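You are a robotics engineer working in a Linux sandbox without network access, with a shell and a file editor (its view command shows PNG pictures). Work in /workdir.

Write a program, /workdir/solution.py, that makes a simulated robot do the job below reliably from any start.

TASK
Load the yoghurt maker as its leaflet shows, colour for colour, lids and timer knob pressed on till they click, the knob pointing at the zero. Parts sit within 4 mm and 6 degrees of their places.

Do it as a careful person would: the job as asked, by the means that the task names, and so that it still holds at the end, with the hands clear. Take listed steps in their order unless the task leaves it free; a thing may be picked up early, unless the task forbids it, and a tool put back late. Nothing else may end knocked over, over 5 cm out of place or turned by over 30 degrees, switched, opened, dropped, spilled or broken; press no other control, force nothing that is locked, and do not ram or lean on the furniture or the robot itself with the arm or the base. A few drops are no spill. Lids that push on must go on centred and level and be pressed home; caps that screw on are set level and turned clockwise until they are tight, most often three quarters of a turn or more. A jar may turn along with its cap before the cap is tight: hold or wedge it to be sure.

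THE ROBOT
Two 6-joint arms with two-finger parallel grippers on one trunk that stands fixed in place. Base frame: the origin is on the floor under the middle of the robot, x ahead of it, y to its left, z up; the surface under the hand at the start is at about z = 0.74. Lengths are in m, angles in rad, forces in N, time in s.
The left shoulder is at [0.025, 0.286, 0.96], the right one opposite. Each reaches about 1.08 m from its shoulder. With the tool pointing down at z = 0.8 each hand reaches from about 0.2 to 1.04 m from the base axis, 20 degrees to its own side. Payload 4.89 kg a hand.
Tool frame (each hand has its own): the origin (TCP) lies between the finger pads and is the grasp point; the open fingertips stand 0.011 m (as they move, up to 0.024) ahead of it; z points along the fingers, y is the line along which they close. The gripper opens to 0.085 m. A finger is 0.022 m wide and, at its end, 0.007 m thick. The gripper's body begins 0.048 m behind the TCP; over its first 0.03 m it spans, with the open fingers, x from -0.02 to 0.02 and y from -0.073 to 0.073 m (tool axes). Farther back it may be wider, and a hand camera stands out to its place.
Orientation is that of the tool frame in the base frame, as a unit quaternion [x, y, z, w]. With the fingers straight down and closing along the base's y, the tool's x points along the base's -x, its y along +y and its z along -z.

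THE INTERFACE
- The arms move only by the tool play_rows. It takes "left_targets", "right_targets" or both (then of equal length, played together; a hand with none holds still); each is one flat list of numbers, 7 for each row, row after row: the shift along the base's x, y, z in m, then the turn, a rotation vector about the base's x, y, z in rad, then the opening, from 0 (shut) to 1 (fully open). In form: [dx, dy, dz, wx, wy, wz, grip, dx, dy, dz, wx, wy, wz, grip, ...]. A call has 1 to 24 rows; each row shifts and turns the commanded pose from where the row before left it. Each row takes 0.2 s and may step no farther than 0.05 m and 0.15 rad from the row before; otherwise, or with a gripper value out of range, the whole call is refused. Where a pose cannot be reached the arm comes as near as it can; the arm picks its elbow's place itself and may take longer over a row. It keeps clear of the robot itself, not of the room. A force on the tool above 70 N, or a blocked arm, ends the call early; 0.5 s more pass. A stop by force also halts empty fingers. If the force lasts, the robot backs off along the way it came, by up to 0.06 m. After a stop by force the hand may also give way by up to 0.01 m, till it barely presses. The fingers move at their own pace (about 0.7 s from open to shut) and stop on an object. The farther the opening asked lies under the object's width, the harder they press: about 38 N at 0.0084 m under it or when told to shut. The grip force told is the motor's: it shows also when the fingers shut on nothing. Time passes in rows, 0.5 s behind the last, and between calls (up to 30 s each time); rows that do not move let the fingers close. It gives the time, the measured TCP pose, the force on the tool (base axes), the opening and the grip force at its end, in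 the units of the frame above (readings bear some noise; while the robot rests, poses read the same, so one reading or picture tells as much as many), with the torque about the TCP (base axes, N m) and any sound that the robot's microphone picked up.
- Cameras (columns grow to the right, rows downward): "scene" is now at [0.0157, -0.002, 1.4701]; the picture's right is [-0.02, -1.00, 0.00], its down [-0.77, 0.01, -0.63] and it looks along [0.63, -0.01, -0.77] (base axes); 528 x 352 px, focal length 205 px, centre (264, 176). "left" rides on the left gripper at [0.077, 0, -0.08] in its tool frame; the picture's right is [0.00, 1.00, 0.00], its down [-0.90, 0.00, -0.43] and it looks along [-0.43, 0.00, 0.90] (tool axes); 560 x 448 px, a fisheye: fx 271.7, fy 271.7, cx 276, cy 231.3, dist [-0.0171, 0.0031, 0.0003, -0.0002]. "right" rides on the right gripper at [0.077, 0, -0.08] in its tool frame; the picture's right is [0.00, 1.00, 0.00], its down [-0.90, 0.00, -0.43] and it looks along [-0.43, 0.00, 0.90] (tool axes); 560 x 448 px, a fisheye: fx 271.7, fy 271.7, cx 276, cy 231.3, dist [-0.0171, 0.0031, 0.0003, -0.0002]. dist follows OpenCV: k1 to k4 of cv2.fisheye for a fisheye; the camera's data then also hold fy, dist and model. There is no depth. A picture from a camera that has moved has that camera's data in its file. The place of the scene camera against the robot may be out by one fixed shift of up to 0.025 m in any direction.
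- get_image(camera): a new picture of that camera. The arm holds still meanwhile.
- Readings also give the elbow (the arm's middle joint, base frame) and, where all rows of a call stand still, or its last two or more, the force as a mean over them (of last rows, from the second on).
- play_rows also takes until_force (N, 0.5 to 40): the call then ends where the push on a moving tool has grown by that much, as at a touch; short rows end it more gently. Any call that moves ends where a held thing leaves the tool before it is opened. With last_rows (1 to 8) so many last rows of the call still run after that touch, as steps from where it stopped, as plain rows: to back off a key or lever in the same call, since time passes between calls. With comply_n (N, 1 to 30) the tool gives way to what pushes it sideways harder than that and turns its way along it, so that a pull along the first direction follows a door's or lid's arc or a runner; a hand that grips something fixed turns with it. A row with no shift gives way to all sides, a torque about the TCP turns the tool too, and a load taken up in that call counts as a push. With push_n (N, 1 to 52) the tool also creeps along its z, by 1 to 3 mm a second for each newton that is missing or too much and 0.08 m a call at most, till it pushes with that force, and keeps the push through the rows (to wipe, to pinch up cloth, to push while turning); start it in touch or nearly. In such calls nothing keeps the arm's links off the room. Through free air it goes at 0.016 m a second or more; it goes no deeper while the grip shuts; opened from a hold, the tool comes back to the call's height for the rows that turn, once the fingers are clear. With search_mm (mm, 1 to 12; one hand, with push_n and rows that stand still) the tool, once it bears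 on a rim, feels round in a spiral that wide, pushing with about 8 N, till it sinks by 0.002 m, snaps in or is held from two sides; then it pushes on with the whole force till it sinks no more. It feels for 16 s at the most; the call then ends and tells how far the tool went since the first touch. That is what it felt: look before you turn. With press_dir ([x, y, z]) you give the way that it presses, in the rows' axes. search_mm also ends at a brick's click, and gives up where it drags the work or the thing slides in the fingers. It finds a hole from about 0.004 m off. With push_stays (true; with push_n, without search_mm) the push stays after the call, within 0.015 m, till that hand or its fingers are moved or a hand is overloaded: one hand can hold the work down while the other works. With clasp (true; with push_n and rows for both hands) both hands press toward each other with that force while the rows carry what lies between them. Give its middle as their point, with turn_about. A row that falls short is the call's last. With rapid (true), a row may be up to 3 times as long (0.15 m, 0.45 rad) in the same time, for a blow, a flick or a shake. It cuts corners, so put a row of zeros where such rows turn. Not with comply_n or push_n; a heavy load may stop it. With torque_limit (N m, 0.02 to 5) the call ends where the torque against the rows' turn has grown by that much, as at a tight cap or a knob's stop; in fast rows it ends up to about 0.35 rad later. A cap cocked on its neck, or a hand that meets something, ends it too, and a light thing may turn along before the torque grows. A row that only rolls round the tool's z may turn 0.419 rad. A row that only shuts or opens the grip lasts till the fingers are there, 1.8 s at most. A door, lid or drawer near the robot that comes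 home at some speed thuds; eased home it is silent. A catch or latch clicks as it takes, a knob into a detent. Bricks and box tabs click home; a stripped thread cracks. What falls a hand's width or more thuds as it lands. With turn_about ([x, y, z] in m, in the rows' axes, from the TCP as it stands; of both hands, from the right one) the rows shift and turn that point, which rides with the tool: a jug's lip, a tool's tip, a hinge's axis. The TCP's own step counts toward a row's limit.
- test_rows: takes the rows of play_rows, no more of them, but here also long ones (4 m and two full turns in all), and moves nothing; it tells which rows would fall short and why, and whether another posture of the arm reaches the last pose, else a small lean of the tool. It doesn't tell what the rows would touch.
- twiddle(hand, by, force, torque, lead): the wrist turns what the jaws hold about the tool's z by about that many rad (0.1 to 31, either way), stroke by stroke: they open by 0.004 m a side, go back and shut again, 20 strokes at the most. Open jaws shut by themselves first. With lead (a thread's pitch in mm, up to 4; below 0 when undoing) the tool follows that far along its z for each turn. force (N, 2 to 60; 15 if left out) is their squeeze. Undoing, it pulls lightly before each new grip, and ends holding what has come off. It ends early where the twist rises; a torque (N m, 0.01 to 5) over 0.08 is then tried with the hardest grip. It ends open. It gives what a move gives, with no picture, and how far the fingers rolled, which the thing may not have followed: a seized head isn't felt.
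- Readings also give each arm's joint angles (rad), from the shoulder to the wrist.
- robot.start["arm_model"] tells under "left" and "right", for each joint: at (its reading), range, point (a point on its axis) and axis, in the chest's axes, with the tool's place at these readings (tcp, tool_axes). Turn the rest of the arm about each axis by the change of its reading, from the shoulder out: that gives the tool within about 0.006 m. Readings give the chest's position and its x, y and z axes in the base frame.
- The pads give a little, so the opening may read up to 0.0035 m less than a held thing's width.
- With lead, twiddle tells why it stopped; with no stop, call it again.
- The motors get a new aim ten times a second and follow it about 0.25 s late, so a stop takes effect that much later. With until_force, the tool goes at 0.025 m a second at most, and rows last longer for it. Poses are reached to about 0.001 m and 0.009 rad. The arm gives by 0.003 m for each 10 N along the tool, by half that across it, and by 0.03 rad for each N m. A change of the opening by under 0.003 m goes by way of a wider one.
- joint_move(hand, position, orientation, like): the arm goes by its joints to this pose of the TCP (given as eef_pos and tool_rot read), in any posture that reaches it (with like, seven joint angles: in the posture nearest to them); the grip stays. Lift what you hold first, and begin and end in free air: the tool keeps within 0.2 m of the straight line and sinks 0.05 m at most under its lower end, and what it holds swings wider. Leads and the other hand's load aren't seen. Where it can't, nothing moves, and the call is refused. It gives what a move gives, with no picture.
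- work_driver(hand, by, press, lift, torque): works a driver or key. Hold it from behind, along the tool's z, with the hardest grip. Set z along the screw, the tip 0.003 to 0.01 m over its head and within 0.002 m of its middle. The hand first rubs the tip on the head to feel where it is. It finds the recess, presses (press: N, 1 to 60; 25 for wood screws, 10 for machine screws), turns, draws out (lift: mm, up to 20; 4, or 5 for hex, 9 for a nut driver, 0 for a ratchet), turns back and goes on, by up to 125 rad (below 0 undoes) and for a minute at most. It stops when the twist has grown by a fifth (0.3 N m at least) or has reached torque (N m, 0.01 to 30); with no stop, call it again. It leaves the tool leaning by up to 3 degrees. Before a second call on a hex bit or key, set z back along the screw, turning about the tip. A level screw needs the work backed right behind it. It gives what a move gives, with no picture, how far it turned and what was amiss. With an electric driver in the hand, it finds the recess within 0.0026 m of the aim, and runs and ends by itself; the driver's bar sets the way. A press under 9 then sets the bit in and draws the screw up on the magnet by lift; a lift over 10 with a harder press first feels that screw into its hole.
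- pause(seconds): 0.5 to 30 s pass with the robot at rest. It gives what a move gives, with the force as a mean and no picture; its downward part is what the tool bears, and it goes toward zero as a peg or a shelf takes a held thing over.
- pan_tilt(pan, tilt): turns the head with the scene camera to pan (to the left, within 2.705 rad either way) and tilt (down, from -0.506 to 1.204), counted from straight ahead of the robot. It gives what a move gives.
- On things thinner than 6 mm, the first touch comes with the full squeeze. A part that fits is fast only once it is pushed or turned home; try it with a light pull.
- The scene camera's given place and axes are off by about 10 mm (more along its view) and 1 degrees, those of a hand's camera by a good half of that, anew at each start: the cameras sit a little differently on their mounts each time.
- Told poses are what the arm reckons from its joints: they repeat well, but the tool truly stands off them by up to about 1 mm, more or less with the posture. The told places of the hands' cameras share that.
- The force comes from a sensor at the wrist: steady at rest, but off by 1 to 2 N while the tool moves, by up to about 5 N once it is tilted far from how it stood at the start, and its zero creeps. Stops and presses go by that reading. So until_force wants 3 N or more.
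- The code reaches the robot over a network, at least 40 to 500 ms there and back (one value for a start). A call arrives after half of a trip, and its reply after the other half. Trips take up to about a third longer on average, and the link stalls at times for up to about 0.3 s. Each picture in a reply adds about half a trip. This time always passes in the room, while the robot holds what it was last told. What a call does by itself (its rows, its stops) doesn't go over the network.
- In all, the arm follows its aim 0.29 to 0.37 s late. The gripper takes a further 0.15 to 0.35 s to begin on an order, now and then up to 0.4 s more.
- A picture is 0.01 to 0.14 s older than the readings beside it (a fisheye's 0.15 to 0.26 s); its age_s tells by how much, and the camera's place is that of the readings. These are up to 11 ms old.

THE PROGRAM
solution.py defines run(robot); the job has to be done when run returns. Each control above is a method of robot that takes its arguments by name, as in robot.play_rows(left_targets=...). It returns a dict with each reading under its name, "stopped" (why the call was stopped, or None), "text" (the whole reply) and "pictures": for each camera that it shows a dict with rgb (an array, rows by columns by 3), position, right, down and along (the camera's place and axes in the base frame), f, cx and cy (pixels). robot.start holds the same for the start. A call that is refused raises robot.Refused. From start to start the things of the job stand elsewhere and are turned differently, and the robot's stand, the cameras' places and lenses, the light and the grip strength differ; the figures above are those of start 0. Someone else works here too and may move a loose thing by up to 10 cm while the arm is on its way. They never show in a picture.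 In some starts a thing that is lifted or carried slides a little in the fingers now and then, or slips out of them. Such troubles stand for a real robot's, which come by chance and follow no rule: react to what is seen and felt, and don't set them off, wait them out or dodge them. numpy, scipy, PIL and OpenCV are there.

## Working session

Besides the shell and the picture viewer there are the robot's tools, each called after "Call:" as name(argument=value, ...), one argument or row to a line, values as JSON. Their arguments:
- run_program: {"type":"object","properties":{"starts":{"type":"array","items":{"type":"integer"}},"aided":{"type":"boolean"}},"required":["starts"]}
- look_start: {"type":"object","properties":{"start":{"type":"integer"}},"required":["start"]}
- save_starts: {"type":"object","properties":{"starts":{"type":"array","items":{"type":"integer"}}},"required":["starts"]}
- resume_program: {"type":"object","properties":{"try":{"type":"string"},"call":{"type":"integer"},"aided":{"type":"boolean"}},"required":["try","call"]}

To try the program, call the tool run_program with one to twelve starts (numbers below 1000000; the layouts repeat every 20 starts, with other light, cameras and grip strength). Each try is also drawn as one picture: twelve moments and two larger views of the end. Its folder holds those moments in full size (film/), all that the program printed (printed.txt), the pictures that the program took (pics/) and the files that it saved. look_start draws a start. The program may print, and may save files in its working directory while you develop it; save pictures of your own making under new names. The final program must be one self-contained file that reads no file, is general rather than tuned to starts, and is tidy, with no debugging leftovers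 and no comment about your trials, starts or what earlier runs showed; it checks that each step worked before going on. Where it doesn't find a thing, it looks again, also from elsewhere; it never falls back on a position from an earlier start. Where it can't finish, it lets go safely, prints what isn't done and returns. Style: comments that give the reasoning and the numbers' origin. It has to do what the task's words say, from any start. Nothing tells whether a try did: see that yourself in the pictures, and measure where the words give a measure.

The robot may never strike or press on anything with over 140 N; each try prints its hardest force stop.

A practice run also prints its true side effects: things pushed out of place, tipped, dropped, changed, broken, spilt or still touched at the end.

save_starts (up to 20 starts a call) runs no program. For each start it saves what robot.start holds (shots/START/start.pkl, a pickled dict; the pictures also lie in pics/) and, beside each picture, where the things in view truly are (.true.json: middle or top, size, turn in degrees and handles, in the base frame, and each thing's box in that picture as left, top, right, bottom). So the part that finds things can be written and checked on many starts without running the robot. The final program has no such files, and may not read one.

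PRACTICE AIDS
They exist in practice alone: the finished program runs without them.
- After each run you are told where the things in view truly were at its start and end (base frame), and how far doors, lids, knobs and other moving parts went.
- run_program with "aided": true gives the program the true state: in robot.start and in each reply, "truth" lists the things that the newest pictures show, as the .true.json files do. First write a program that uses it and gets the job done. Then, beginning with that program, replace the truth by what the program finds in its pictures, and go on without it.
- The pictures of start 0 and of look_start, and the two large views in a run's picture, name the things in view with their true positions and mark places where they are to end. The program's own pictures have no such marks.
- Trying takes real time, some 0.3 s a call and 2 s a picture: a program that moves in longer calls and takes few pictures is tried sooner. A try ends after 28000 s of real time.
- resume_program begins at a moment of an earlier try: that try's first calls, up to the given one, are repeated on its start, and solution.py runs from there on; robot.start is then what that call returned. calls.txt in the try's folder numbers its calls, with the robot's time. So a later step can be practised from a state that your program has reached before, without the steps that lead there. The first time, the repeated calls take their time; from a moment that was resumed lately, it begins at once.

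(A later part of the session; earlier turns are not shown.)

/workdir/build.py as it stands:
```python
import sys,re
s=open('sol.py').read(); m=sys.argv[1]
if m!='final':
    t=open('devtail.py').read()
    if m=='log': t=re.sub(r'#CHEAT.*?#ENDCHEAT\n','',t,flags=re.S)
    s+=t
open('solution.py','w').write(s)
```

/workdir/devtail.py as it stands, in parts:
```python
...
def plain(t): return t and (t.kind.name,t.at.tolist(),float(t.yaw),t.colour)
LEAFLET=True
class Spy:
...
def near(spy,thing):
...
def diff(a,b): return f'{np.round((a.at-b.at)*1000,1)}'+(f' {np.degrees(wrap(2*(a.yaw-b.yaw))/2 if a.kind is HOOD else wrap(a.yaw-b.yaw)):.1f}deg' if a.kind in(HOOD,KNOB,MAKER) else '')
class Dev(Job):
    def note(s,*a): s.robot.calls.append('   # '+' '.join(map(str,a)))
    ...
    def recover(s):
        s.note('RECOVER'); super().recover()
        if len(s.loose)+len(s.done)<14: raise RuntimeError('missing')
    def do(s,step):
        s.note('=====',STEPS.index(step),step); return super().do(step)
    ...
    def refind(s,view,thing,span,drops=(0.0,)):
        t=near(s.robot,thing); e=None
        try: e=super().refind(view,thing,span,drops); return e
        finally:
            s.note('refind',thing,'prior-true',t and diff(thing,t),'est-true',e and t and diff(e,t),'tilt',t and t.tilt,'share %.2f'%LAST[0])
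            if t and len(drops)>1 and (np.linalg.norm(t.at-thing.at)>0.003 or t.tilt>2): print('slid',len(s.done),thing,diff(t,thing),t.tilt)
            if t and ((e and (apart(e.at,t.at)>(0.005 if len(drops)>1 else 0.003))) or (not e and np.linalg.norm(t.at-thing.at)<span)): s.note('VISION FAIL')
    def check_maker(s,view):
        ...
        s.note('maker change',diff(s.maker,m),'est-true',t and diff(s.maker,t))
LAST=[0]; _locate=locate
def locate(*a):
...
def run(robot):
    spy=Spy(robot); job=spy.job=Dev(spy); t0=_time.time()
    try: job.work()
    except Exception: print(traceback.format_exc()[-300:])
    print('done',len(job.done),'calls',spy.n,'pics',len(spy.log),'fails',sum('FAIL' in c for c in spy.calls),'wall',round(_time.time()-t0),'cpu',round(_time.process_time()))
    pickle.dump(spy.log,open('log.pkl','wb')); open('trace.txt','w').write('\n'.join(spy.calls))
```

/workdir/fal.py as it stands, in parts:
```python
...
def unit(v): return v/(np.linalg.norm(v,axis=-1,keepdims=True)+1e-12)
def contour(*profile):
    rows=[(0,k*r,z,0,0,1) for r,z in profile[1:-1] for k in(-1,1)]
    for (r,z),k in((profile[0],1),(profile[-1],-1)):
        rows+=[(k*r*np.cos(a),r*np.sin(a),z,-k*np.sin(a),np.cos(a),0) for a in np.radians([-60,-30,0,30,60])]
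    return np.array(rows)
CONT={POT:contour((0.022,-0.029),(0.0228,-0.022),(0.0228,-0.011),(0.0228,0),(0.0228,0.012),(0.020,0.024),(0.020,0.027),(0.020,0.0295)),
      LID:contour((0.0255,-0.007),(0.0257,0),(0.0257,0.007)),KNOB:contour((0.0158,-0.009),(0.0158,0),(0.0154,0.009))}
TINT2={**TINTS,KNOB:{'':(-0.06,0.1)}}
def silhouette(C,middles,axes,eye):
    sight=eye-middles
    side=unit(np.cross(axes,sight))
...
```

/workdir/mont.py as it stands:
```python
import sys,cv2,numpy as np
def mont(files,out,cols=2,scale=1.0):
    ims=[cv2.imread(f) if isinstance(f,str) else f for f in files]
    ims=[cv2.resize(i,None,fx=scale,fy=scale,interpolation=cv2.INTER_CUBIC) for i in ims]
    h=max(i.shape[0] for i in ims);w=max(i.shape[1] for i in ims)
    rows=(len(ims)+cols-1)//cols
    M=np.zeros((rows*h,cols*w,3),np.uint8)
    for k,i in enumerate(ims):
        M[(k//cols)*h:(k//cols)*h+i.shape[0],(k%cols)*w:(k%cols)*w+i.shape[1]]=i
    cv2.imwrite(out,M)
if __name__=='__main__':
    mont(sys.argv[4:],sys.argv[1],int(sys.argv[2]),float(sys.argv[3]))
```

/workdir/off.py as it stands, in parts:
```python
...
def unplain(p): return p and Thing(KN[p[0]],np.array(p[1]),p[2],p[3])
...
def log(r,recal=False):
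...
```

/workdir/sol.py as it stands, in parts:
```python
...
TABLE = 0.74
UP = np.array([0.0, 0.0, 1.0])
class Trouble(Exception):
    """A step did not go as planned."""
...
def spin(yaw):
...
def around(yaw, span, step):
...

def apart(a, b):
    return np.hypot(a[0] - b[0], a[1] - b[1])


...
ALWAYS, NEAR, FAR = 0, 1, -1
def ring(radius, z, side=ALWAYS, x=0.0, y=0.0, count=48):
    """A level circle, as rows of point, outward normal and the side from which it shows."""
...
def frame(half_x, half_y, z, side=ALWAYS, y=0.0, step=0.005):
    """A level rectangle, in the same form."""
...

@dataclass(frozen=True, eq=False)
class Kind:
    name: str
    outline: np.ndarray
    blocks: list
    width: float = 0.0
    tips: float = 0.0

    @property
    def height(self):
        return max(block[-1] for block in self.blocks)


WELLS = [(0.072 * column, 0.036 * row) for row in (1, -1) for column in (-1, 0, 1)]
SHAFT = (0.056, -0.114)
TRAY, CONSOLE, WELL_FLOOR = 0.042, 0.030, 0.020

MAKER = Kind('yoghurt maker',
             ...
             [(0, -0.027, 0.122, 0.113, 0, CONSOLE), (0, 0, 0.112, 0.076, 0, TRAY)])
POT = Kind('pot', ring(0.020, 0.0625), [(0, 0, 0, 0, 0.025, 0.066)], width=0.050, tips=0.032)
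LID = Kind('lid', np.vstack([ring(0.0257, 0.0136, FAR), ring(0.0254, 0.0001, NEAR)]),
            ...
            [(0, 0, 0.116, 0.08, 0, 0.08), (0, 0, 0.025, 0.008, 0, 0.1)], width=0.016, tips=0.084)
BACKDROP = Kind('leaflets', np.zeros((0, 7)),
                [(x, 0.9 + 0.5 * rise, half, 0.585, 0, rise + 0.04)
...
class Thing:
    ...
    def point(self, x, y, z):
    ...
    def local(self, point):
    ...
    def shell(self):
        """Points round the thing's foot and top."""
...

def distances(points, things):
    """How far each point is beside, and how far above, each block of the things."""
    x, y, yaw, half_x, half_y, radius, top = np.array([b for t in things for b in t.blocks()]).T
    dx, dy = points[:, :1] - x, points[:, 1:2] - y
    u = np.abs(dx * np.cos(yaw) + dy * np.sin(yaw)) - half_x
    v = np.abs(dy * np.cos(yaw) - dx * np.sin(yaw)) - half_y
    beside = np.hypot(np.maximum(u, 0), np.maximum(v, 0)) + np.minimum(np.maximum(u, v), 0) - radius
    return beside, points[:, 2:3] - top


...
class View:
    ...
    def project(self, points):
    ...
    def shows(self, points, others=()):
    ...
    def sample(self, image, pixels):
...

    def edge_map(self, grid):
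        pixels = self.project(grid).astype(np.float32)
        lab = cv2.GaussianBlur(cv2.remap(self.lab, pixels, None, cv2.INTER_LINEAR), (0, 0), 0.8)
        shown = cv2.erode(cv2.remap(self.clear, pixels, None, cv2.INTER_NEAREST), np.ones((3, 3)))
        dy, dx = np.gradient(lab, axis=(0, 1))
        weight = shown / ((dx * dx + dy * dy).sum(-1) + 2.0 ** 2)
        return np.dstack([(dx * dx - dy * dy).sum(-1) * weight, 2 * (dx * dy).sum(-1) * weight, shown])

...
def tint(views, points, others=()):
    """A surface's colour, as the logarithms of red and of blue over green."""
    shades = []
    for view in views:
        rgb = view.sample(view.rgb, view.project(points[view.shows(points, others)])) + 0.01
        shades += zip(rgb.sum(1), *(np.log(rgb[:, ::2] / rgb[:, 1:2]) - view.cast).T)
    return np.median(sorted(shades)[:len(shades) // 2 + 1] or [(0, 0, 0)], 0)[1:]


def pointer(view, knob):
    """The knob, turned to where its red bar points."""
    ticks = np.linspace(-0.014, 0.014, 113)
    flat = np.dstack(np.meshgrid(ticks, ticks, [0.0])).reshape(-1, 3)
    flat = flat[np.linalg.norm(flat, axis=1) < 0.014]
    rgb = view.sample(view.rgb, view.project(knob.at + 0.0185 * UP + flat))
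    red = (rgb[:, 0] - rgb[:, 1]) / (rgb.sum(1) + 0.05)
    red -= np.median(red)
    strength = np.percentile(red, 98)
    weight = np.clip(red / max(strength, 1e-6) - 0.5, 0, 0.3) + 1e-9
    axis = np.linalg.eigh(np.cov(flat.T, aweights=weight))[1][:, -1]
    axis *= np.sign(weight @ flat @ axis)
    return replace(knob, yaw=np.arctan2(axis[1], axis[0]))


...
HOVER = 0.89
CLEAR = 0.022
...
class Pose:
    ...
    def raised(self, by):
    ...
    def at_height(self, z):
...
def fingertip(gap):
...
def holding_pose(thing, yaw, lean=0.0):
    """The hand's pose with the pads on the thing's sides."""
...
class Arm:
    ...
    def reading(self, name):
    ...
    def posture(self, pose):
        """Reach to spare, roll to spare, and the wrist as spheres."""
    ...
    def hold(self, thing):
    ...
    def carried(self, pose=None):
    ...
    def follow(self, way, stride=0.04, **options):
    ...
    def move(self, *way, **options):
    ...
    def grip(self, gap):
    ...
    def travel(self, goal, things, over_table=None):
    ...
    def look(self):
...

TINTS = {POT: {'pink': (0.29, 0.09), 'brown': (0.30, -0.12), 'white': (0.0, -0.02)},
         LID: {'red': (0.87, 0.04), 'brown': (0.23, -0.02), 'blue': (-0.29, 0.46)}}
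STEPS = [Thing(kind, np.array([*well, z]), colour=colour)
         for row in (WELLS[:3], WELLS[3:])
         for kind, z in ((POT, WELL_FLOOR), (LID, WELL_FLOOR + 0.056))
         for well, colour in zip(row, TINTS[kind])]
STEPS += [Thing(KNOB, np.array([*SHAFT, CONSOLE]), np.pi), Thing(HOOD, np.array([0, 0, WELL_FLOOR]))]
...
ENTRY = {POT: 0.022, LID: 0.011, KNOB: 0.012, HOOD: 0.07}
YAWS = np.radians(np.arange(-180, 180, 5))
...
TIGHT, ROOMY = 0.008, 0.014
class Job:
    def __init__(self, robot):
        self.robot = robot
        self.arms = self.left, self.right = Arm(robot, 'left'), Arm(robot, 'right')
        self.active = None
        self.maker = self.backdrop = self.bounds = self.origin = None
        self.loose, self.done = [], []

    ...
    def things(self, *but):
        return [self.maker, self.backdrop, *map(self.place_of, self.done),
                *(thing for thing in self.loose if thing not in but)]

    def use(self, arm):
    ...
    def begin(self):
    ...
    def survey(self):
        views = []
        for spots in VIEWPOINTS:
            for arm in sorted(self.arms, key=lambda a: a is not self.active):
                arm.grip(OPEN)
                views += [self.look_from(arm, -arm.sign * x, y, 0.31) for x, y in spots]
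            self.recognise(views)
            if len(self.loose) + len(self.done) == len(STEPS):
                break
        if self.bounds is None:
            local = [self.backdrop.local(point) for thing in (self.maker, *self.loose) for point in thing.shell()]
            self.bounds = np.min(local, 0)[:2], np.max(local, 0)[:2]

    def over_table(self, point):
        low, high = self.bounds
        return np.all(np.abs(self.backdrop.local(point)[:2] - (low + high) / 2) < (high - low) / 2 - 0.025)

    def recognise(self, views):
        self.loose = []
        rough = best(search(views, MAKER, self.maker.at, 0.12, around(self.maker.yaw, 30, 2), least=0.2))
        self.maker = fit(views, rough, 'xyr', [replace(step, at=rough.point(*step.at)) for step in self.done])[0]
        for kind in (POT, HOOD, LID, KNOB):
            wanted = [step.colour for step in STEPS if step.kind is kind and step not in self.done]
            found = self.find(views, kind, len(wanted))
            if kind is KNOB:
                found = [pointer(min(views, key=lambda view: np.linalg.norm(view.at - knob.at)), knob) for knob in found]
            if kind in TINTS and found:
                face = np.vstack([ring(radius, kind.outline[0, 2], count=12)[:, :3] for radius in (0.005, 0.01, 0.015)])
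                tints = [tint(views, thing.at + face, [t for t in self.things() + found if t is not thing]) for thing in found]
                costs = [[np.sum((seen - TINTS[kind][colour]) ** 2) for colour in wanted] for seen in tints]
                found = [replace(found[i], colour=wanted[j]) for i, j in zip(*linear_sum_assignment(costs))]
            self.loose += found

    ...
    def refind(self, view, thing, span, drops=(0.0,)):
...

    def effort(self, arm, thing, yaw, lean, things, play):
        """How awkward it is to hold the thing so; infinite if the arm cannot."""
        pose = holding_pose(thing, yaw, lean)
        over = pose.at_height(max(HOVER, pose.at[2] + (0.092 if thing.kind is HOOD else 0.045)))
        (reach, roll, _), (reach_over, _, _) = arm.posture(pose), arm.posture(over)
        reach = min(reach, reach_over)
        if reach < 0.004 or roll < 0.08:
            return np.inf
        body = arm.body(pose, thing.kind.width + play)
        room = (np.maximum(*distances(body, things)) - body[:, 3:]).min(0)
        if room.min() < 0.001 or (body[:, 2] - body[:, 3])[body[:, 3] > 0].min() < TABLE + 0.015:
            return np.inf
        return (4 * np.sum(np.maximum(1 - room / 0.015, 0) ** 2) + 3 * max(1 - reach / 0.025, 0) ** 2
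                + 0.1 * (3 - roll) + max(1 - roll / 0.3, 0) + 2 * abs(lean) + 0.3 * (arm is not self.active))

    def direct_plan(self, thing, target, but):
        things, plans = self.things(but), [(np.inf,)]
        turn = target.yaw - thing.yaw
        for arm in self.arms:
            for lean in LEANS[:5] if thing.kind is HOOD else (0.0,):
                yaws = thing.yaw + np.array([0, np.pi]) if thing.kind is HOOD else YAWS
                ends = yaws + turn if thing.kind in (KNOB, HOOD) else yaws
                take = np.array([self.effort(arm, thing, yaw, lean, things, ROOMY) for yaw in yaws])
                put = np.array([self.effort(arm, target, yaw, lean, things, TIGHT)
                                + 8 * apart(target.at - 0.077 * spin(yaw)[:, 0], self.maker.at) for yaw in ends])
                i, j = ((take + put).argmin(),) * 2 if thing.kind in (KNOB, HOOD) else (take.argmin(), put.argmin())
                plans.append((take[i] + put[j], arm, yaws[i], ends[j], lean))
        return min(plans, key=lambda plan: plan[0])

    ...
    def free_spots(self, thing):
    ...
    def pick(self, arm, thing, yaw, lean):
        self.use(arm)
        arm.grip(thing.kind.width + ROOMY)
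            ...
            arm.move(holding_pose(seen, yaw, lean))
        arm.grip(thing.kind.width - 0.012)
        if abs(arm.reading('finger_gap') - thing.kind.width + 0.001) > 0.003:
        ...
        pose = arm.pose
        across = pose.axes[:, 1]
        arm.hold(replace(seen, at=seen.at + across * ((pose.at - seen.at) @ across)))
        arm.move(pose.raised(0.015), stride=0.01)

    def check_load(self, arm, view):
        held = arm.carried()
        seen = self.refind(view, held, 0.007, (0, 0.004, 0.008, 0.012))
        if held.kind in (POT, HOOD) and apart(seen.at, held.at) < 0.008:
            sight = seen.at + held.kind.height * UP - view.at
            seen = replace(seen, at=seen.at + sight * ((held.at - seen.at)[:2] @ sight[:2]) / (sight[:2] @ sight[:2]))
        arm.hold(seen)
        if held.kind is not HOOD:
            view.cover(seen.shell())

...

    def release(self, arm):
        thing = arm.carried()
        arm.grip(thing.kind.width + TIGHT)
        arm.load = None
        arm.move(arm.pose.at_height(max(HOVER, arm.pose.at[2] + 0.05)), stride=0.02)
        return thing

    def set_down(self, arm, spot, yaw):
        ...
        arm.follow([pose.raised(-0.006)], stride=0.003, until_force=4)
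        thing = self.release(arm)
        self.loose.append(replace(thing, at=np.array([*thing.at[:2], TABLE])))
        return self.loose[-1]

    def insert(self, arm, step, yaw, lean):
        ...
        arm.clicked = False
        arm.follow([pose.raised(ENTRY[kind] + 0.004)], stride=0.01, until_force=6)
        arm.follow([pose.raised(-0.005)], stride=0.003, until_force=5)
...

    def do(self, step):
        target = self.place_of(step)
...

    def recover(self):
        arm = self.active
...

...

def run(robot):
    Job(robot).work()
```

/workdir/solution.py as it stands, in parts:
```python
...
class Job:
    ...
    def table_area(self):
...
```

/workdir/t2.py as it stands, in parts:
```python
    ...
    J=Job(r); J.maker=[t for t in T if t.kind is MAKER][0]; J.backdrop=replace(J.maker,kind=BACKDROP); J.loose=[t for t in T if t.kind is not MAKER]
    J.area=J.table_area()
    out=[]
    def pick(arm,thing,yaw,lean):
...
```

View /workdir/v/l.png

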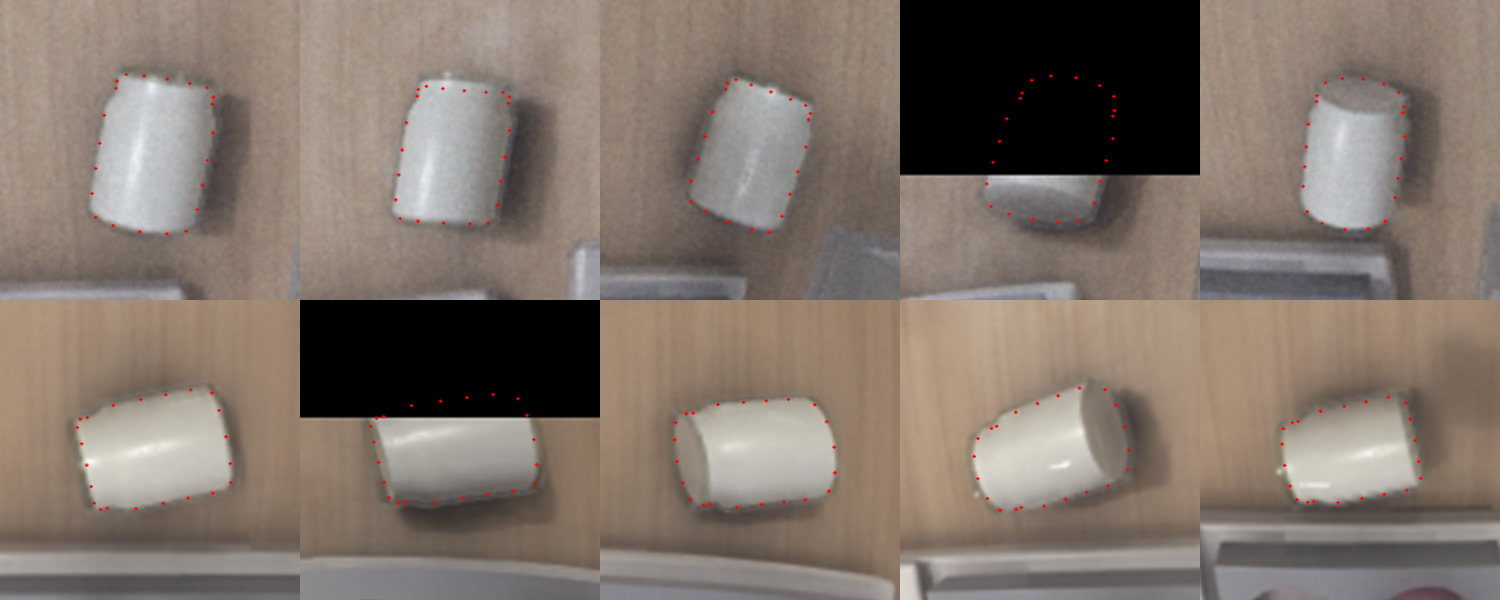

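```bash
cd /workdir && python3 - <<'EOF'
s=open('sol.py').read()
def rep(a,b,n=1):
    global s
    assert s.count(a)==n,(a,s.count(a)); s=s.replace(a,b)
def between(a,b,new):
    global s
    i=s.index(a); j=s.index(b,i); s=s[:i]+new+s[j:]
rep('''def apart(a, b):''','''def unit(vectors):
    return vectors / (np.linalg.norm(vectors, axis=-1, keepdims=True) + 1e-12)


def apart(a, b):''')
rep('''@dataclass(frozen=True, eq=False)
class Kind:''','''def contour(*profile):
    """A round body's contour, as rows of point and direction, from pairs of radius and height."""
    rows = [(0, k * radius, z, 0, 0, 1) for radius, z in profile[1:-1] for k in (-1, 1)]
    for (radius, z), k in ((profile[0], 1), (profile[-1], -1)):
        rows += [(k * radius * np.cos(a), radius * np.sin(a), z, -k * np.sin(a), np.cos(a), 0) for a in around(0, 60, 30)]
    return np.array(rows)


@dataclass(frozen=True, eq=False)
class Kind:''')
rep("    tips: float = 0.0\n","    tips: float = 0.0\n    tints: dict = None\n    contour: np.ndarray = None\n")
between("POT = Kind(","BACKDROP = Kind(",'''POT = Kind('pot', ring(0.020, 0.0625), [(0, 0, 0, 0, 0.025, 0.066)], width=0.050, tips=0.032,
           tints={'pink': (0.30, 0.07), 'brown': (0.28, -0.11), 'white': (0.02, -0.04)},
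           contour=contour((0.022, -0.029), *((0.0228, z) for z in (-0.022, -0.011, 0, 0.012)),
                           *((0.020, z) for z in (0.024, 0.027, 0.030))))
LID = Kind('lid', np.vstack([ring(0.0257, 0.0136, FAR), ring(0.0254, 0.0001, NEAR)]),
           [(0, 0, 0, 0, 0.026, 0.014)], width=0.052, tips=0.003,
           tints={'red': (0.87, 0.04), 'brown': (0.23, -0.02), 'blue': (-0.29, 0.46)},
           contour=contour(*((0.0256, z) for z in (-0.007, 0, 0.007))))
KNOB = Kind('knob', np.vstack([ring(0.0154, 0.0172), ring(0.0158, 0.0005, NEAR)]),
            [(0, 0, 0, 0, 0.016, 0.018)], width=0.032, tips=0.003, tints={'': (-0.05, 0.08)},
            contour=contour(*((0.0156, z) for z in (-0.009, 0, 0.008))))
HOOD = Kind('hood', np.vstack([frame(0.0243, 0.0075, 0.0987, step=0.002), frame(0.1156, 0.0796, 0.077, FAR, step=0.008)]),
            [(0, 0, 0.116, 0.08, 0, 0.08), (0, 0, 0.025, 0.008, 0, 0.1)], width=0.016, tips=0.084, tints={'': (0, 0)},
            contour=contour(*((0.009, z) for z in np.linspace(-0.025, 0.025, 7))))
''')
between("TINTS = {POT","STEPS = [","")
rep("zip(row, TINTS[kind])","zip(row, kind.tints)")
rep("if kind in TINTS and found:","if kind in (POT, LID) and found:")
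rep("TINTS[kind][colour]","kind.tints[colour]")
rep('''def distances(points, things):''','''@dataclass(frozen=True, eq=False)
class Fallen:
    """A part that does not stand upright on the table."""
    part: Thing
    middle: np.ndarray
    axis: np.ndarray

    def bulk(self):
        """An upright thing that encloses the part however it is turned."""
        kind = self.part.kind
        if kind is HOOD:
            return Thing(HOOD, np.array([*self.middle[:2], TABLE]), np.arctan2(self.axis[1], self.axis[0]))
        radius = np.hypot(kind.width, kind.height) / 2
        return replace(self.part, kind=replace(kind, blocks=[(0, 0, 0, 0, radius, 2 * radius)]), at=self.middle - radius * UP)


def distances(points, things):''')
rep('''    def edge_map(self, grid):''','''    def shades(self, points):
        """Brightness, and the logarithms of red and of blue over green."""
        rgb = self.sample(self.rgb, self.project(points)) + 0.01
        return np.c_[rgb.sum(1), np.log(rgb[:, ::2] / rgb[:, 1:2]) - self.cast]

    def contour_scores(self, kind, middles, axes, blur, soft):
        dy, dx = np.gradient(cv2.GaussianBlur(self.lab, (0, 0), blur), axis=(0, 1))
        field = self.clear * ((dx + 1j * dy) ** 2).sum(-1) / ((dx * dx + dy * dy).sum(-1) + soft ** 2)
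        sight = self.at - middles
        side = unit(np.cross(axes, sight))
        front = np.cross(side, axes) * np.sign((sight * axes).sum(1, keepdims=True))
        frames = np.stack([front, side, axes], 1)
        points = middles[:, None] + kind.contour[:, :3] @ frames
        pixels = self.project(points)
        along = (self.project(points + 1e-4 * kind.contour[:, 3:] @ frames) - pixels) @ [1, 1j]
        column, row = np.clip(np.rint(pixels).astype(int), 0, np.subtract(field.shape[::-1], 1)).transpose(2, 0, 1)
        length = np.abs(along) + 1e-9
        return -(field[row, column] * along.conj() ** 2 / length).real.sum(1) / length.sum(1)

    def edge_map(self, grid):''')
between("    shades = []\n    for view in views:","def pointer(",'''    shades = np.vstack([view.shades(points[view.shows(points, others)]) for view in views])
    if not len(shades):
        return np.zeros(2)
    return np.median(shades[shades[:, 0] <= np.median(shades[:, 0]), 1:], 0)


def over_views(views, points, rate):
    """The mean of rate(view, chosen) over the views that show each point from nearly above."""
    total, count = np.zeros((2, len(points)))
    for view in views:
        chosen = view.shows(points) & (apart(points.T, view.at) < 0.2)
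        if chosen.any():
            total[chosen] += rate(view, chosen)
            count += chosen
    return total / np.maximum(count, 3)


def find_fallen(views, part, points):
    """The part, lying any way round with its middle at one of the points, and its score."""
    def likeness(view, chosen):
        return np.maximum(0.2 - np.linalg.norm(view.shades(points[chosen])[:, 1:] - part.kind.tints[part.colour], axis=1), 0)

    random = np.random.default_rng(0)
    middles = np.repeat(points[np.argsort(-over_views(views, points, likeness))[:3000]], 30, 0)
    axes = unit(random.normal(size=middles.shape))
    for spread, blur, soft in ((0.001, 2, 1), (0.004, 1.5, 1.5), (0.0025, 1, 2), (0.0015, 0.5, 3), (0.001, 0.3, 4), (0.0005, 0.3, 4)):
        middles = middles + spread * random.normal(size=middles.shape)
        axes = unit(axes + spread / 0.025 * random.normal(size=axes.shape)) * random.choice([-1, 1], (len(axes), 1))
        scores = over_views(views, middles, lambda view, chosen: view.contour_scores(
            part.kind, middles[chosen], axes[chosen], blur, soft))
        fittest = np.repeat(np.argsort(-scores)[:300], 30)
        middles, axes = middles[fittest], axes[fittest]
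    return Fallen(part, middles[0], axes[0]), scores.max()


''')
rep("self.loose, self.done = [], []","self.loose, self.fallen, self.done = [], [], []")
rep("                *(thing for thing in self.loose if thing not in but)]","                *(thing for thing in self.loose if thing not in but),\n                *(fallen.bulk() for fallen in self.fallen if fallen not in but)]")
rep('''            if len(self.loose) + len(self.done) == len(STEPS):
                break
''','''            if not self.missing():
                break
''')
rep('''    def over_table(self, point):''','''        for part in self.missing():
            self.look_for(part, views)

    def missing(self):
        wanted = [step for step in STEPS if step not in self.done]
        for thing in self.loose:
            wanted.remove(next(step for step in wanted if str(step) == str(thing)))
        return wanted

    def look_for(self, part, views):
        least = min(part.kind.width, part.kind.height) / 2
        (left, front), (right, back) = self.bounds[0] - 0.03, self.bounds[1] + 0.03
        points = np.mgrid[left:right:0.007, front:back:0.007, least:0.15:0.007].reshape(3, -1).T
        points = self.backdrop.at + points @ spin(self.backdrop.yaw).T
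        for thing in [replace(self.maker, at=self.maker.at - (TRAY - WELL_FLOOR) * UP), *self.things()[1:]]:
            points = points[np.maximum(*distances(points, [thing])).min(1) > least - 0.006]
        fallen, score = find_fallen(views, part, points)
        if score > 0.3:
            self.fallen.append(fallen)

    def over_table(self, point):''')
rep("            self.bounds = np.min(local, 0)[:2], np.max(local, 0)[:2]\n\n","            self.bounds = np.min(local, 0)[:2], np.max(local, 0)[:2]\n")
rep("    def recognise(self, views):\n        self.loose = []\n","    def recognise(self, views):\n        self.loose, self.fallen = [], []\n")
between("    def effort(self","    def direct_plan(",'''    def strain(self, arm, pose, lift, gap, things):
        """How awkward the pose is for the arm; infinite if it cannot take it."""
        over = pose.at_height(max(HOVER, pose.at[2] + lift))
        (reach, roll, _), (reach_over, _, _) = arm.posture(pose), arm.posture(over)
        reach = min(reach, reach_over)
        if reach < 0.004 or roll < 0.08:
            return np.inf
        body = arm.body(pose, gap)
        room = (np.maximum(*distances(body, things)) - body[:, 3:]).min(0)
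        if room.min() < 0.001 or (body[:, 2] - body[:, 3])[body[:, 3] > 0].min() < TABLE + 0.012:
            return np.inf
        return (4 * np.sum(np.maximum(1 - room / 0.015, 0) ** 2) + 3 * max(1 - reach / 0.025, 0) ** 2
                + 0.1 * (3 - roll) + max(1 - roll / 0.3, 0) + 2 * abs(pose.lean) + 0.3 * (arm is not self.active))

    def effort(self, arm, thing, yaw, lean, things, play):
        lift = max(0.045, ENTRY[thing.kind] + CLEAR)
        return self.strain(arm, holding_pose(thing, yaw, lean), lift, thing.kind.width + play, things)

''')
rep('''    def do(self, step):''','''    def fallen_grasps(self, fallen):
        kind, axis = fallen.part.kind, fallen.axis
        for yaw in YAWS:
            ahead, across, _ = spin(yaw).T
            askew, tilt = abs(axis @ across), np.arctan2(axis @ ahead, axis[2])
            if kind is HOOD:
                tilt -= np.sign(tilt) * np.pi / 2
            if askew < (0.05 if kind is HOOD else 0.3):
                width, doubt = kind.width, 8 * askew
            elif askew > 0.98 and kind is POT:
                width, doubt, tilt = kind.height, 10, 0.0
            else:
                continue
            for lean in np.radians(np.arange(-70, 46, 5)):
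                end = np.clip(lean + tilt, *np.radians([-75, 45]))
                left_over = abs(lean + tilt - end)
                for depth in (0.01, 0.003) if left_over < np.arctan2(kind.width, kind.height) - 0.15 else ():
                    z = Pose(fallen.middle, yaw, lean).axes[:, 2]
                    tips = fallen.middle + depth * z
                    tips[2] = max(tips[2], TABLE + 0.003 + 0.011 * abs(np.sin(lean)))
                    cost = doubt + 8 * left_over + 2 * abs(end) - 100 * depth
                    yield cost, Pose(tips - fingertip(width) * z, yaw, lean), width, end

    def rescue(self, fallen):
        things, kind, bulk = self.things(fallen), fallen.part.kind, fallen.bulk()
        cost, arm, take, width, lean = min(
            ((cost + self.strain(arm, pose, 0.1, width + ROOMY, things), arm, pose, width, lean)
             for cost, pose, width, lean in self.fallen_grasps(fallen) for arm in self.arms),
            key=lambda grasp: grasp[0], default=(np.inf, *[None] * 4))
        if np.isinf(cost):
            raise Trouble(f'the fingers cannot get at the fallen {fallen.part}')
        offset = (take.at - fallen.middle) @ take.axes
        height = 0.09 if kind is HOOD else bulk.kind.height / 2
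        self.fallen.remove(fallen)
        for spot in self.free_spots(replace(bulk, yaw=self.maker.yaw)):
            yaws = take.yaw + spot.yaw - bulk.yaw + np.array([0, np.pi]) if kind is HOOD else YAWS
            poses = [Pose(spot.at + height * UP + Pose(spot.at, yaw, lean).axes @ offset, yaw, lean) for yaw in yaws]
            strains = [self.strain(arm, pose, 0.1, width + ROOMY, things) for pose in poses]
            if min(strains) < np.inf:
                break
        else:
            raise Trouble(f'there is no room to set the fallen {fallen.part} down')
        self.use(arm)
        arm.grip(width + ROOMY)
        arm.travel(take.at_height(max(HOVER, take.at[2] + 0.06)), [*things, bulk])
        arm.move(take, stride=0.01, until_force=6)
        self.close_on(arm, bulk, width, 0.006)
        put = poses[np.argmin(strains)]
        arm.travel(put.raised(CLEAR), things, self.over_table)
        arm.follow([put.raised(-0.025)], stride=0.003, until_force=4)
        self.release(arm, ROOMY)

    def do(self, step):''')
between("        arm.grip(thing.kind.width - 0.012)","    def check_load(",'''        across = pose.axes[:, 1]
        self.close_on(arm, replace(seen, at=seen.at + across * ((arm.pose.at - seen.at) @ across)), thing.kind.width, 0.003)
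        self.loose.remove(thing)
        self.origin = seen, yaw
        arm.move(arm.pose.raised(0.015), stride=0.01)

    def close_on(self, arm, thing, width, doubt):
        arm.grip(width - 0.012)
        if abs(arm.reading('finger_gap') - width + 0.001) > doubt:
            raise Trouble(f'the fingers did not close on the {thing}')
        arm.hold(thing)

''')
rep('''    def release(self, arm):
        thing = arm.carried()
        arm.grip(thing.kind.width + TIGHT)
        arm.load = None
''','''    def release(self, arm, play=TIGHT):
        thing = arm.carried()
        arm.grip(arm.reading('finger_gap') + play)
        arm.load = self.origin = None
''')
rep('''        self.release(arm)
        self.refind(arm.look(), target, 0.004)
''','''        self.release(arm)
        if kind in (POT, HOOD):
            self.refind(arm.look(), target, 0.004)
''')
rep("arm.follow([pose.raised(ENTRY[kind] + 0.004)], stride=0.01, until_force=6)","arm.follow([pose.raised(min(ENTRY[kind], 0.022) + 0.004)], stride=0.01, until_force=6)")
between("    def recover(self):","def run(robot)",'''    def let_go(self):
        arm = self.active
        if arm.load and arm.reading('finger_gap') > arm.gap + 0.005:
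            if self.origin:
                origin, self.origin = self.origin, None
                self.set_down(arm, *origin)
            else:
                arm.follow([arm.pose.at_height(TABLE + 0.02)], stride=0.005, until_force=4)
        arm.load = self.origin = None
        arm.grip(arm.reading('finger_gap') + TIGHT)
        arm.follow([arm.pose.at_height(max(HOVER, arm.pose.at[2]))], stride=0.02)

    def recover(self):
        self.let_go()
        self.survey()
        for _ in range(3):
            if self.fallen:
                self.rescue(self.fallen[0])
                self.survey()

    def work(self):
        self.begin()
        self.survey()
        for step in STEPS:
            for attempt in range(5):
                try:
                    if attempt:
                        self.recover()
                    self.do(step)
                    break
                except Trouble as trouble:
                    print(f'{step}: {trouble}')
            else:
                break
        self.let_go()
        self.use(None)


''')
open('sol.py','w').write(s)
t=open('devtail.py').read()
t=t.replace("        if len(s.loose)+len(s.done)<14: raise RuntimeError('missing')\n","        if s.missing(): raise RuntimeError('missing')\n    def rescue(s,f):\n        s.note('RESCUE',f.part); super().rescue(f)\n    def check_load(s,arm,view):\n        super().check_load(arm,view); e=arm.carried(); t=near(s.robot,e)\n        if t and np.linalg.norm(t.at-e.at)>0.003: s.note('VISION FAIL load',diff(e,t))\n")
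t=t.replace("(0.005 if len(drops)>1 else 0.003)","(0.008 if len(drops)>1 else 0.003)")
t=t.replace("LAST=[0];","""_ff=find_fallen
def find_fallen(views,part,points):
    f,sc=_ff(views,part,points); T=[t for v in views for t in v.truth if t.kind is part.kind]
    mid=lambda t:t.at+(0.09 if t.kind is HOOD else t.kind.height/2)*UP
    t=min(T,key=lambda t:np.linalg.norm(mid(t)-f.middle),default=None)
    print('fallen',part,'%.2f'%sc,f.middle.round(3),f.axis.round(2),t and (((f.middle-mid(t))*1000).round(),t.tilt)); return f,sc
LAST=[0];""")
t=t.replace("LEAFLET=True","LEAFLET=False")
t=t.replace("    try: job.work()","    if 'setup' in globals(): setup(job)\n    try: job.work()")
open('devtail.py','w').write(t)
open('build.py','w').write('''import sys
s=open('sol.py').read(); m=sys.argv[1]
if m!='final': s+=open('devtail.py').read()
for f in sys.argv[2:]: s+=open(f).read()
open('solution.py','w').write(s)
''')
d=open('drop.py').read()
d+='''
def setup(job):
    DROP['rng']=np.random.default_rng(int(abs(job.robot.start['left_eef_pos'][0])*1e4)+SEED); seen=set(); DROP['lo']=LO
    def want(arm):
        k=len(job.done)
        if k in seen or k not in WHICH or job.origin is None: return False
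        seen.add(k); return True
    DROP['want']=want
SEED=1; LO=0.35; WHICH=range(14)
'''
open('drop.py','w').write(d)
t=open('t2.py').read().replace("    J.area=J.table_area()\n","    local=[J.backdrop.local(p) for t in (J.maker,*J.loose) for p in t.shell()]; J.bounds=np.min(local,0)[:2],np.max(local,0)[:2]\n")
open('t2.py','w').write(t)
EOF
python3 build.py log drop.py; python3 t2.py
```

```text
0 15 r r r r r r r r r r r r rK-42/27/24 [0.19 0.12] r r 4.8
1 15 r r r r r r l l l r rL10/79/61 [0.28 0.02] r rL-42/105/23 [0.28 0.02] r lK-10/12/53 [0.18 0.04] l l 8.2
2 15 r r r r r r r l l rL10/30/52 [ 0.29 -0.02] r r rL10/104/35 [0.27 0.06] r r r 6.2
3 15 r r r r r r r r r r r r rK18/14/35 [0.2  0.09] r l 5.3
4 15 r r r r r r l l l r r rL-26/12/49 [0.2  0.08] r rK-34/89/30 [0.24 0.06] r l 6.0
5 15 r r r r r r r r r r r r r r 3.7
6 15 r r r r r r r r l r r rL18/30/49 [0.28 0.09] r rK18/62/32 [0.18 0.19] l l 6.4
7 15 r r r r r r r r l rL18/10/38 [ 0.22 -0.03] r r rL-26/60/26 [0.2  0.01] r l [-0.24  0.19] lK-42/12/10 [0.   0.19] l l 8.7
8 15 r r r r r r r r l r r rL18/60/58 [0.26 0.1 ] r lK-10/8/36 [0.18 0.14] r r 6.8
9 15 r r r r r r r r r r r rL-26/20/29 [0.21 0.05] r rK-48/5/28 [0.19 0.05] r l 6.4
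10 15 r r r r r r l l l l l lL18/16/48 [0.2  0.08] l l l 5.1
11 15 r r r r r r r r l lL-10/9/40 [0.2  0.03] r rL10/87/64 [ 0.28 -0.01] r rL-42/53/25 [ 0.28 -0.01] r rK-34/27/24 [0.2  0.03] r l 8.7
12 15 r r r r r r r r r r r r rK-26/24/32 [0.15 0.15] r r 5.2
13 15 r r r r r r r r r r r rL10/29/42 [0.25 0.11] r r r 4.5
14 15 r r r r r r r l l l r lL-10/9/38 [0.19 0.08] l lK10/12/41 [0.19 0.1 ] l l 6.4
15 15 r r r r r r r r r r r r rK10/48/36 [0.2  0.13] r l 5.1
16 15 r r r r r r r r l rL18/40/41 [ 0.3  -0.03] r r rL-48/61/17 [0.24 0.01] r rK-42/16/30 [0.18 0.03] r l 7.6
17 15 r r r r r r r r r r r r rK-26/16/32 [0.18 0.14] r l 4.7
18 15 r r r r r r r l l l l l l l 3.5
19 15 r r r r r r r l l r r rL-34/14/29 [0.19 0.07] r rK-26/25/36 [0.19 0.07] r l 5.7
```

```bash
cd /workdir && python3 -c "
from off import *
ims=[]
for r in ['13.2','13.3','13.5','13.7','14.6','14.8','14.10','14.12','14.13','14.14','14.15','14.17']:
    e=[e for e in log(r) if e['stack'][0]=='begin' and e['cam']!='scene'][-1]
    v=view(e); T=e['truth']; T=T['things'] if isinstance(T,dict) else T
    mk=unplain(e['maker']); L=[t for t in T if t['name']=='yoghurt maker leaflet']
    c=np.array(L[0]['centre']) if L else mk.point(0,0.42,0.133); y=np.radians(L[0]['yaw']) if L else mk.yaw
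    ex=spin(y)[:,0]; up=spin(y)@[0,np.sin(0.46),np.cos(0.46)]
    U,W=np.meshgrid(np.linspace(-0.21,0.21,380),np.linspace(0.15,-0.15,270))
    P=c+U[...,None]*ex+W[...,None]*up
    ims.append(cv2.remap(v.raw[...,::-1].copy(),v.project(P).astype(np.float32),None,cv2.INTER_CUBIC))
mont(ims,'v/l.png',4)
"
```

```text
(no output)
```

View /workdir/v/l.png

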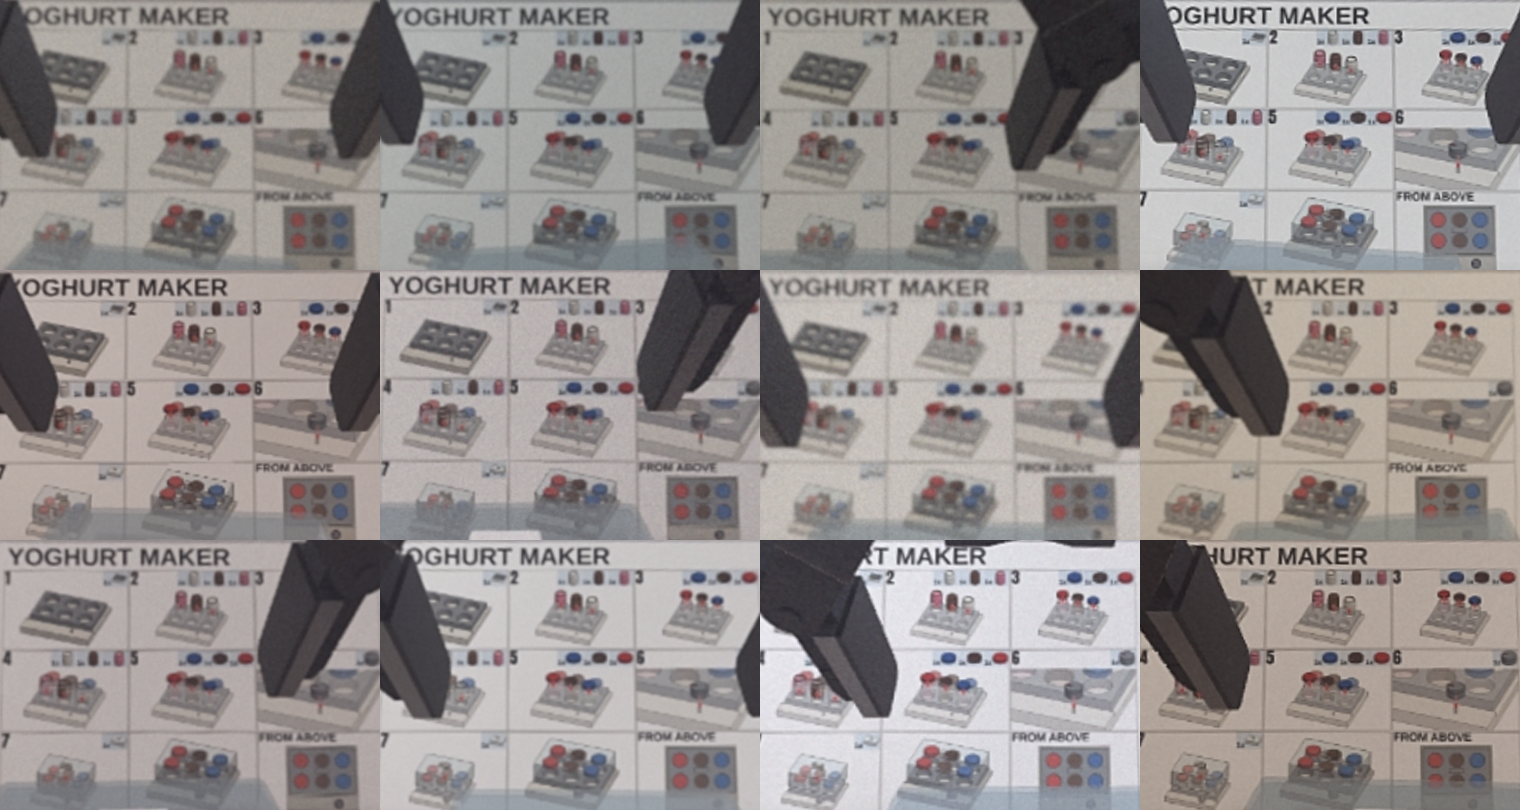

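Call:
run_program(
  starts=[25,26],
  aided=true,
)

```text
start 25: the program ran to its end; ended at 862 s after 348 calls; force stops 0; side effects: none; picture: runs/015_start25/film.png
truly, at the start (base frame, m): pink yoghurt pot middle [0.536, 0.131, 0.773], turned -70.0 degrees; brown yoghurt pot middle [0.459, 0.061, 0.773], turned -69.0 degrees; white yoghurt pot middle [0.391, 0.112, 0.773], turned -119.0 degrees; pink yoghurt pot middle [0.591, 0.201, 0.773], turned 51.0 degrees; brown yoghurt pot middle [0.525, 0.255, 0.773], turned 123.0 degrees; white yoghurt pot middle [0.314, 0.038, 0.773], turned -165.0 degrees; clear hood middle [0.751, 0.09, 0.79], turned 137.0 degrees; red pot lid middle [0.779, -0.119, 0.747], turned 56.0 degrees; brown pot lid middle [0.761, -0.297, 0.747], turned 150.0 degrees; blue pot lid middle [0.662, -0.284, 0.747], turned 55.0 degrees; red pot lid middle [0.8, -0.377, 0.747], turned -33.0 degrees; brown pot lid middle [0.725, -0.198, 0.747], turned 163.0 degrees; blue pot lid middle [0.876, -0.235, 0.747], turned -1.0 degrees; timer knob middle [0.862, -0.142, 0.749], turned 167.0 degrees; yoghurt maker middle [0.6, -0.064, 0.761], turned -45.0 degrees; yoghurt maker leaflet middle [0.95, 0.197, 0.873], turned -44.0 degrees
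truly, at the end (base frame, m): pink yoghurt pot middle [0.594, 0.031, 0.793], turned 1.0 degrees; brown yoghurt pot middle [0.459, 0.061, 0.773], turned -69.0 degrees; white yoghurt pot middle [0.391, 0.112, 0.773], turned -119.0 degrees; pink yoghurt pot middle [0.616, 0.225, 0.773], turned 128.0 degrees; brown yoghurt pot middle [0.687, -0.068, 0.801], turned 26.0 degrees; white yoghurt pot middle [0.314, 0.038, 0.773], turned -165.0 degrees; clear hood middle [0.751, 0.09, 0.79], turned 137.0 degrees; red pot lid middle [0.779, -0.119, 0.747], turned 56.0 degrees; brown pot lid middle [0.761, -0.297, 0.747], turned 150.0 degrees; blue pot lid middle [0.662, -0.284, 0.747], turned 55.0 degrees; red pot lid middle [0.8, -0.377, 0.747], turned -33.0 degrees; brown pot lid middle [0.725, -0.198, 0.747], turned 163.0 degrees; blue pot lid middle [0.876, -0.235, 0.747], turned -1.0 degrees; timer knob middle [0.862, -0.142, 0.749], turned 167.0 degrees
truly, parts that move: pizza box lid flap turns from 90 (shut) to 0 (open) degrees: 0 at the start, 0 to 0 on the way, 0 at the end; pizza box left lid wing turns from 90 (shut) to 0 (open) degrees: 0 at the start, 0 to 0 on the way, 0 at the end; pizza box right lid wing turns from 90 (shut) to 0 (open) degrees: 0 at the start, 0 to 0 on the way, 0 at the end; pizza box lid turns from 90 (shut) to 0 (open) degrees: 0 at the start, 0 to 0 on the way, 0 at the end
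dropped pink pot at [-0.072  0.036  0.064]
pink pot: dropped
fallen pink pot 0.60 [0.59  0.069 0.814] [-0.01  0.    1.  ] (array([-0.,  1., -1.]), 0)
dropped brown pot at [-0.     0.036  0.076]
brown pot: dropped
fallen brown pot 0.45 [ 0.687 -0.068  0.801] [ 0.83 -0.35 -0.44] (array([-0.,  0.,  0.]), 115)
brown pot: there is no room to set the fallen brown pot down
fallen brown pot 0.45 [ 0.687 -0.068  0.8  ] [ 0.83 -0.33 -0.45] (array([ 0.,  0., -1.]), 115)
brown pot: there is no room to set the fallen brown pot down
fallen brown pot 0.46 [ 0.687 -0.068  0.8  ] [ 0.83 -0.34 -0.45] (array([-0., -0., -1.]), 115)
brown pot: there is no room to set the fallen brown pot down
fallen brown pot 0.44 [ 0.687 -0.068  0.801] [ 0.83 -0.34 -0.44] (array([ 0., -0., -0.]), 115)
brown pot: there is no room to set the fallen brown pot down
done 1 calls 348 pics 119 fails 0 wall 418 cpu 110

start 26: the program ran to its end; ended at 1197 s after 480 calls; force stops 0; side effects: none; picture: runs/015_start26/film.png
truly, at the start (base frame, m): pink yoghurt pot middle [0.328, 0.243, 0.773], turned -33.0 degrees; brown yoghurt pot middle [0.359, 0.092, 0.773], turned -80.0 degrees; white yoghurt pot middle [0.518, 0.352, 0.773], turned -60.0 degrees; pink yoghurt pot middle [0.466, 0.216, 0.773], turned -137.0 degrees; brown yoghurt pot middle [0.412, 0.269, 0.773], turned -149.0 degrees; white yoghurt pot middle [0.434, 0.146, 0.773], turned 134.0 degrees; clear hood middle [0.716, 0.209, 0.79], turned 132.0 degrees; red pot lid middle [0.806, -0.026, 0.747], turned -56.0 degrees; brown pot lid middle [0.815, -0.141, 0.747], turned 150.0 degrees; blue pot lid middle [0.675, -0.212, 0.747], turned -172.0 degrees; red pot lid middle [0.763, -0.25, 0.747], turned -73.0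 degrees; brown pot lid middle [0.69, -0.075, 0.747], turned 116.0 degrees; blue pot lid middle [0.939, -0.056, 0.747], turned 90.0 degrees; timer knob middle [0.916, 0.037, 0.749], turned 82.0 degrees; yoghurt maker middle [0.565, 0.042, 0.761], turned -45.0 degrees; yoghurt maker leaflet middle [0.859, 0.351, 0.873], turned -45.0 degrees
truly, at the end (base frame, m): pink yoghurt pot middle [0.559, 0.137, 0.793], turned 21.0 degrees; brown yoghurt pot middle [0.609, 0.087, 0.793], turned -79.0 degrees; white yoghurt pot middle [0.775, 0.052, 0.773], turned -101.0 degrees; pink yoghurt pot middle [0.527, 0.216, 0.773], turned -20.0 degrees; brown yoghurt pot middle [0.353, 0.194, 0.773], turned -149.0 degrees; white yoghurt pot middle [0.434, 0.146, 0.773], turned 134.0 degrees; clear hood middle [0.718, 0.211, 0.79], turned 133.0 degrees; red pot lid middle [0.806, -0.026, 0.747], turned -56.0 degrees; brown pot lid middle [0.815, -0.141, 0.747], turned 150.0 degrees; blue pot lid middle [0.675, -0.212, 0.747], turned -172.0 degrees; red pot lid middle [0.763, -0.25, 0.747], turned -73.0 degrees; brown pot lid middle [0.69, -0.075, 0.747], turned 116.0 degrees; blue pot lid middle [0.939, -0.056, 0.747], turned 90.0 degrees; timer knob middle [0.916, 0.037, 0.749], turned 82.0 degrees
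truly, parts that move: pizza box lid flap turns from 90 (shut) to 0 (open) degrees: 0 at the start, 0 to 0 on the way, 0 at the end; pizza box left lid wing turns from 90 (shut) to 0 (open) degrees: 0 at the start, 0 to 0 on the way, 0 at the end; pizza box right lid wing turns from 90 (shut) to 0 (open) degrees: 0 at the start, 0 to 0 on the way, 0 at the end; pizza box lid turns from 90 (shut) to 0 (open) degrees: 0 at the start, 0 to 0 on the way, 0 at the end
dropped pink pot at [-0.138  0.071  0.064]
pink pot: dropped
brown pot: the brown pot is not where it should be
dropped brown pot at [0.001 0.036 0.077]
brown pot: dropped
fallen brown pot 0.43 [ 0.767 -0.241  0.781] [0.33 0.2  0.92] (array([ 181., -315.,  -34.]), 0)
brown pot: the fingers did not close on the brown pot
fallen brown pot 0.40 [0.589 0.075 0.814] [-0.06 -0.02  1.  ] (array([ 3.,  1., -1.]), 0)
dropped white pot at [0.072 0.037 0.108]
white pot: dropped
fallen white pot 0.49 [0.774 0.055 0.774] [-0.04  0.12 -0.99] (array([-1.,  3.,  1.]), 180)
white pot: the fingers cannot get at the fallen white pot
fallen white pot 0.49 [0.773 0.053 0.775] [-0.06  0.   -1.  ] (array([-2.,  1.,  2.]), 180)
white pot: the fingers cannot get at the fallen white pot
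fallen white pot 0.50 [0.773 0.052 0.775] [-0.09  0.01 -1.  ] (array([-2.,  0.,  2.]), 180)
white pot: the fingers cannot get at the fallen white pot
fallen white pot 0.49 [0.774 0.054 0.775] [-0.05  0.1  -0.99] (array([-1.,  2.,  2.]), 180)
white pot: the fingers cannot get at the fallen white pot
done 2 calls 480 pics 159 fails 0 wall 576 cpu 135
```

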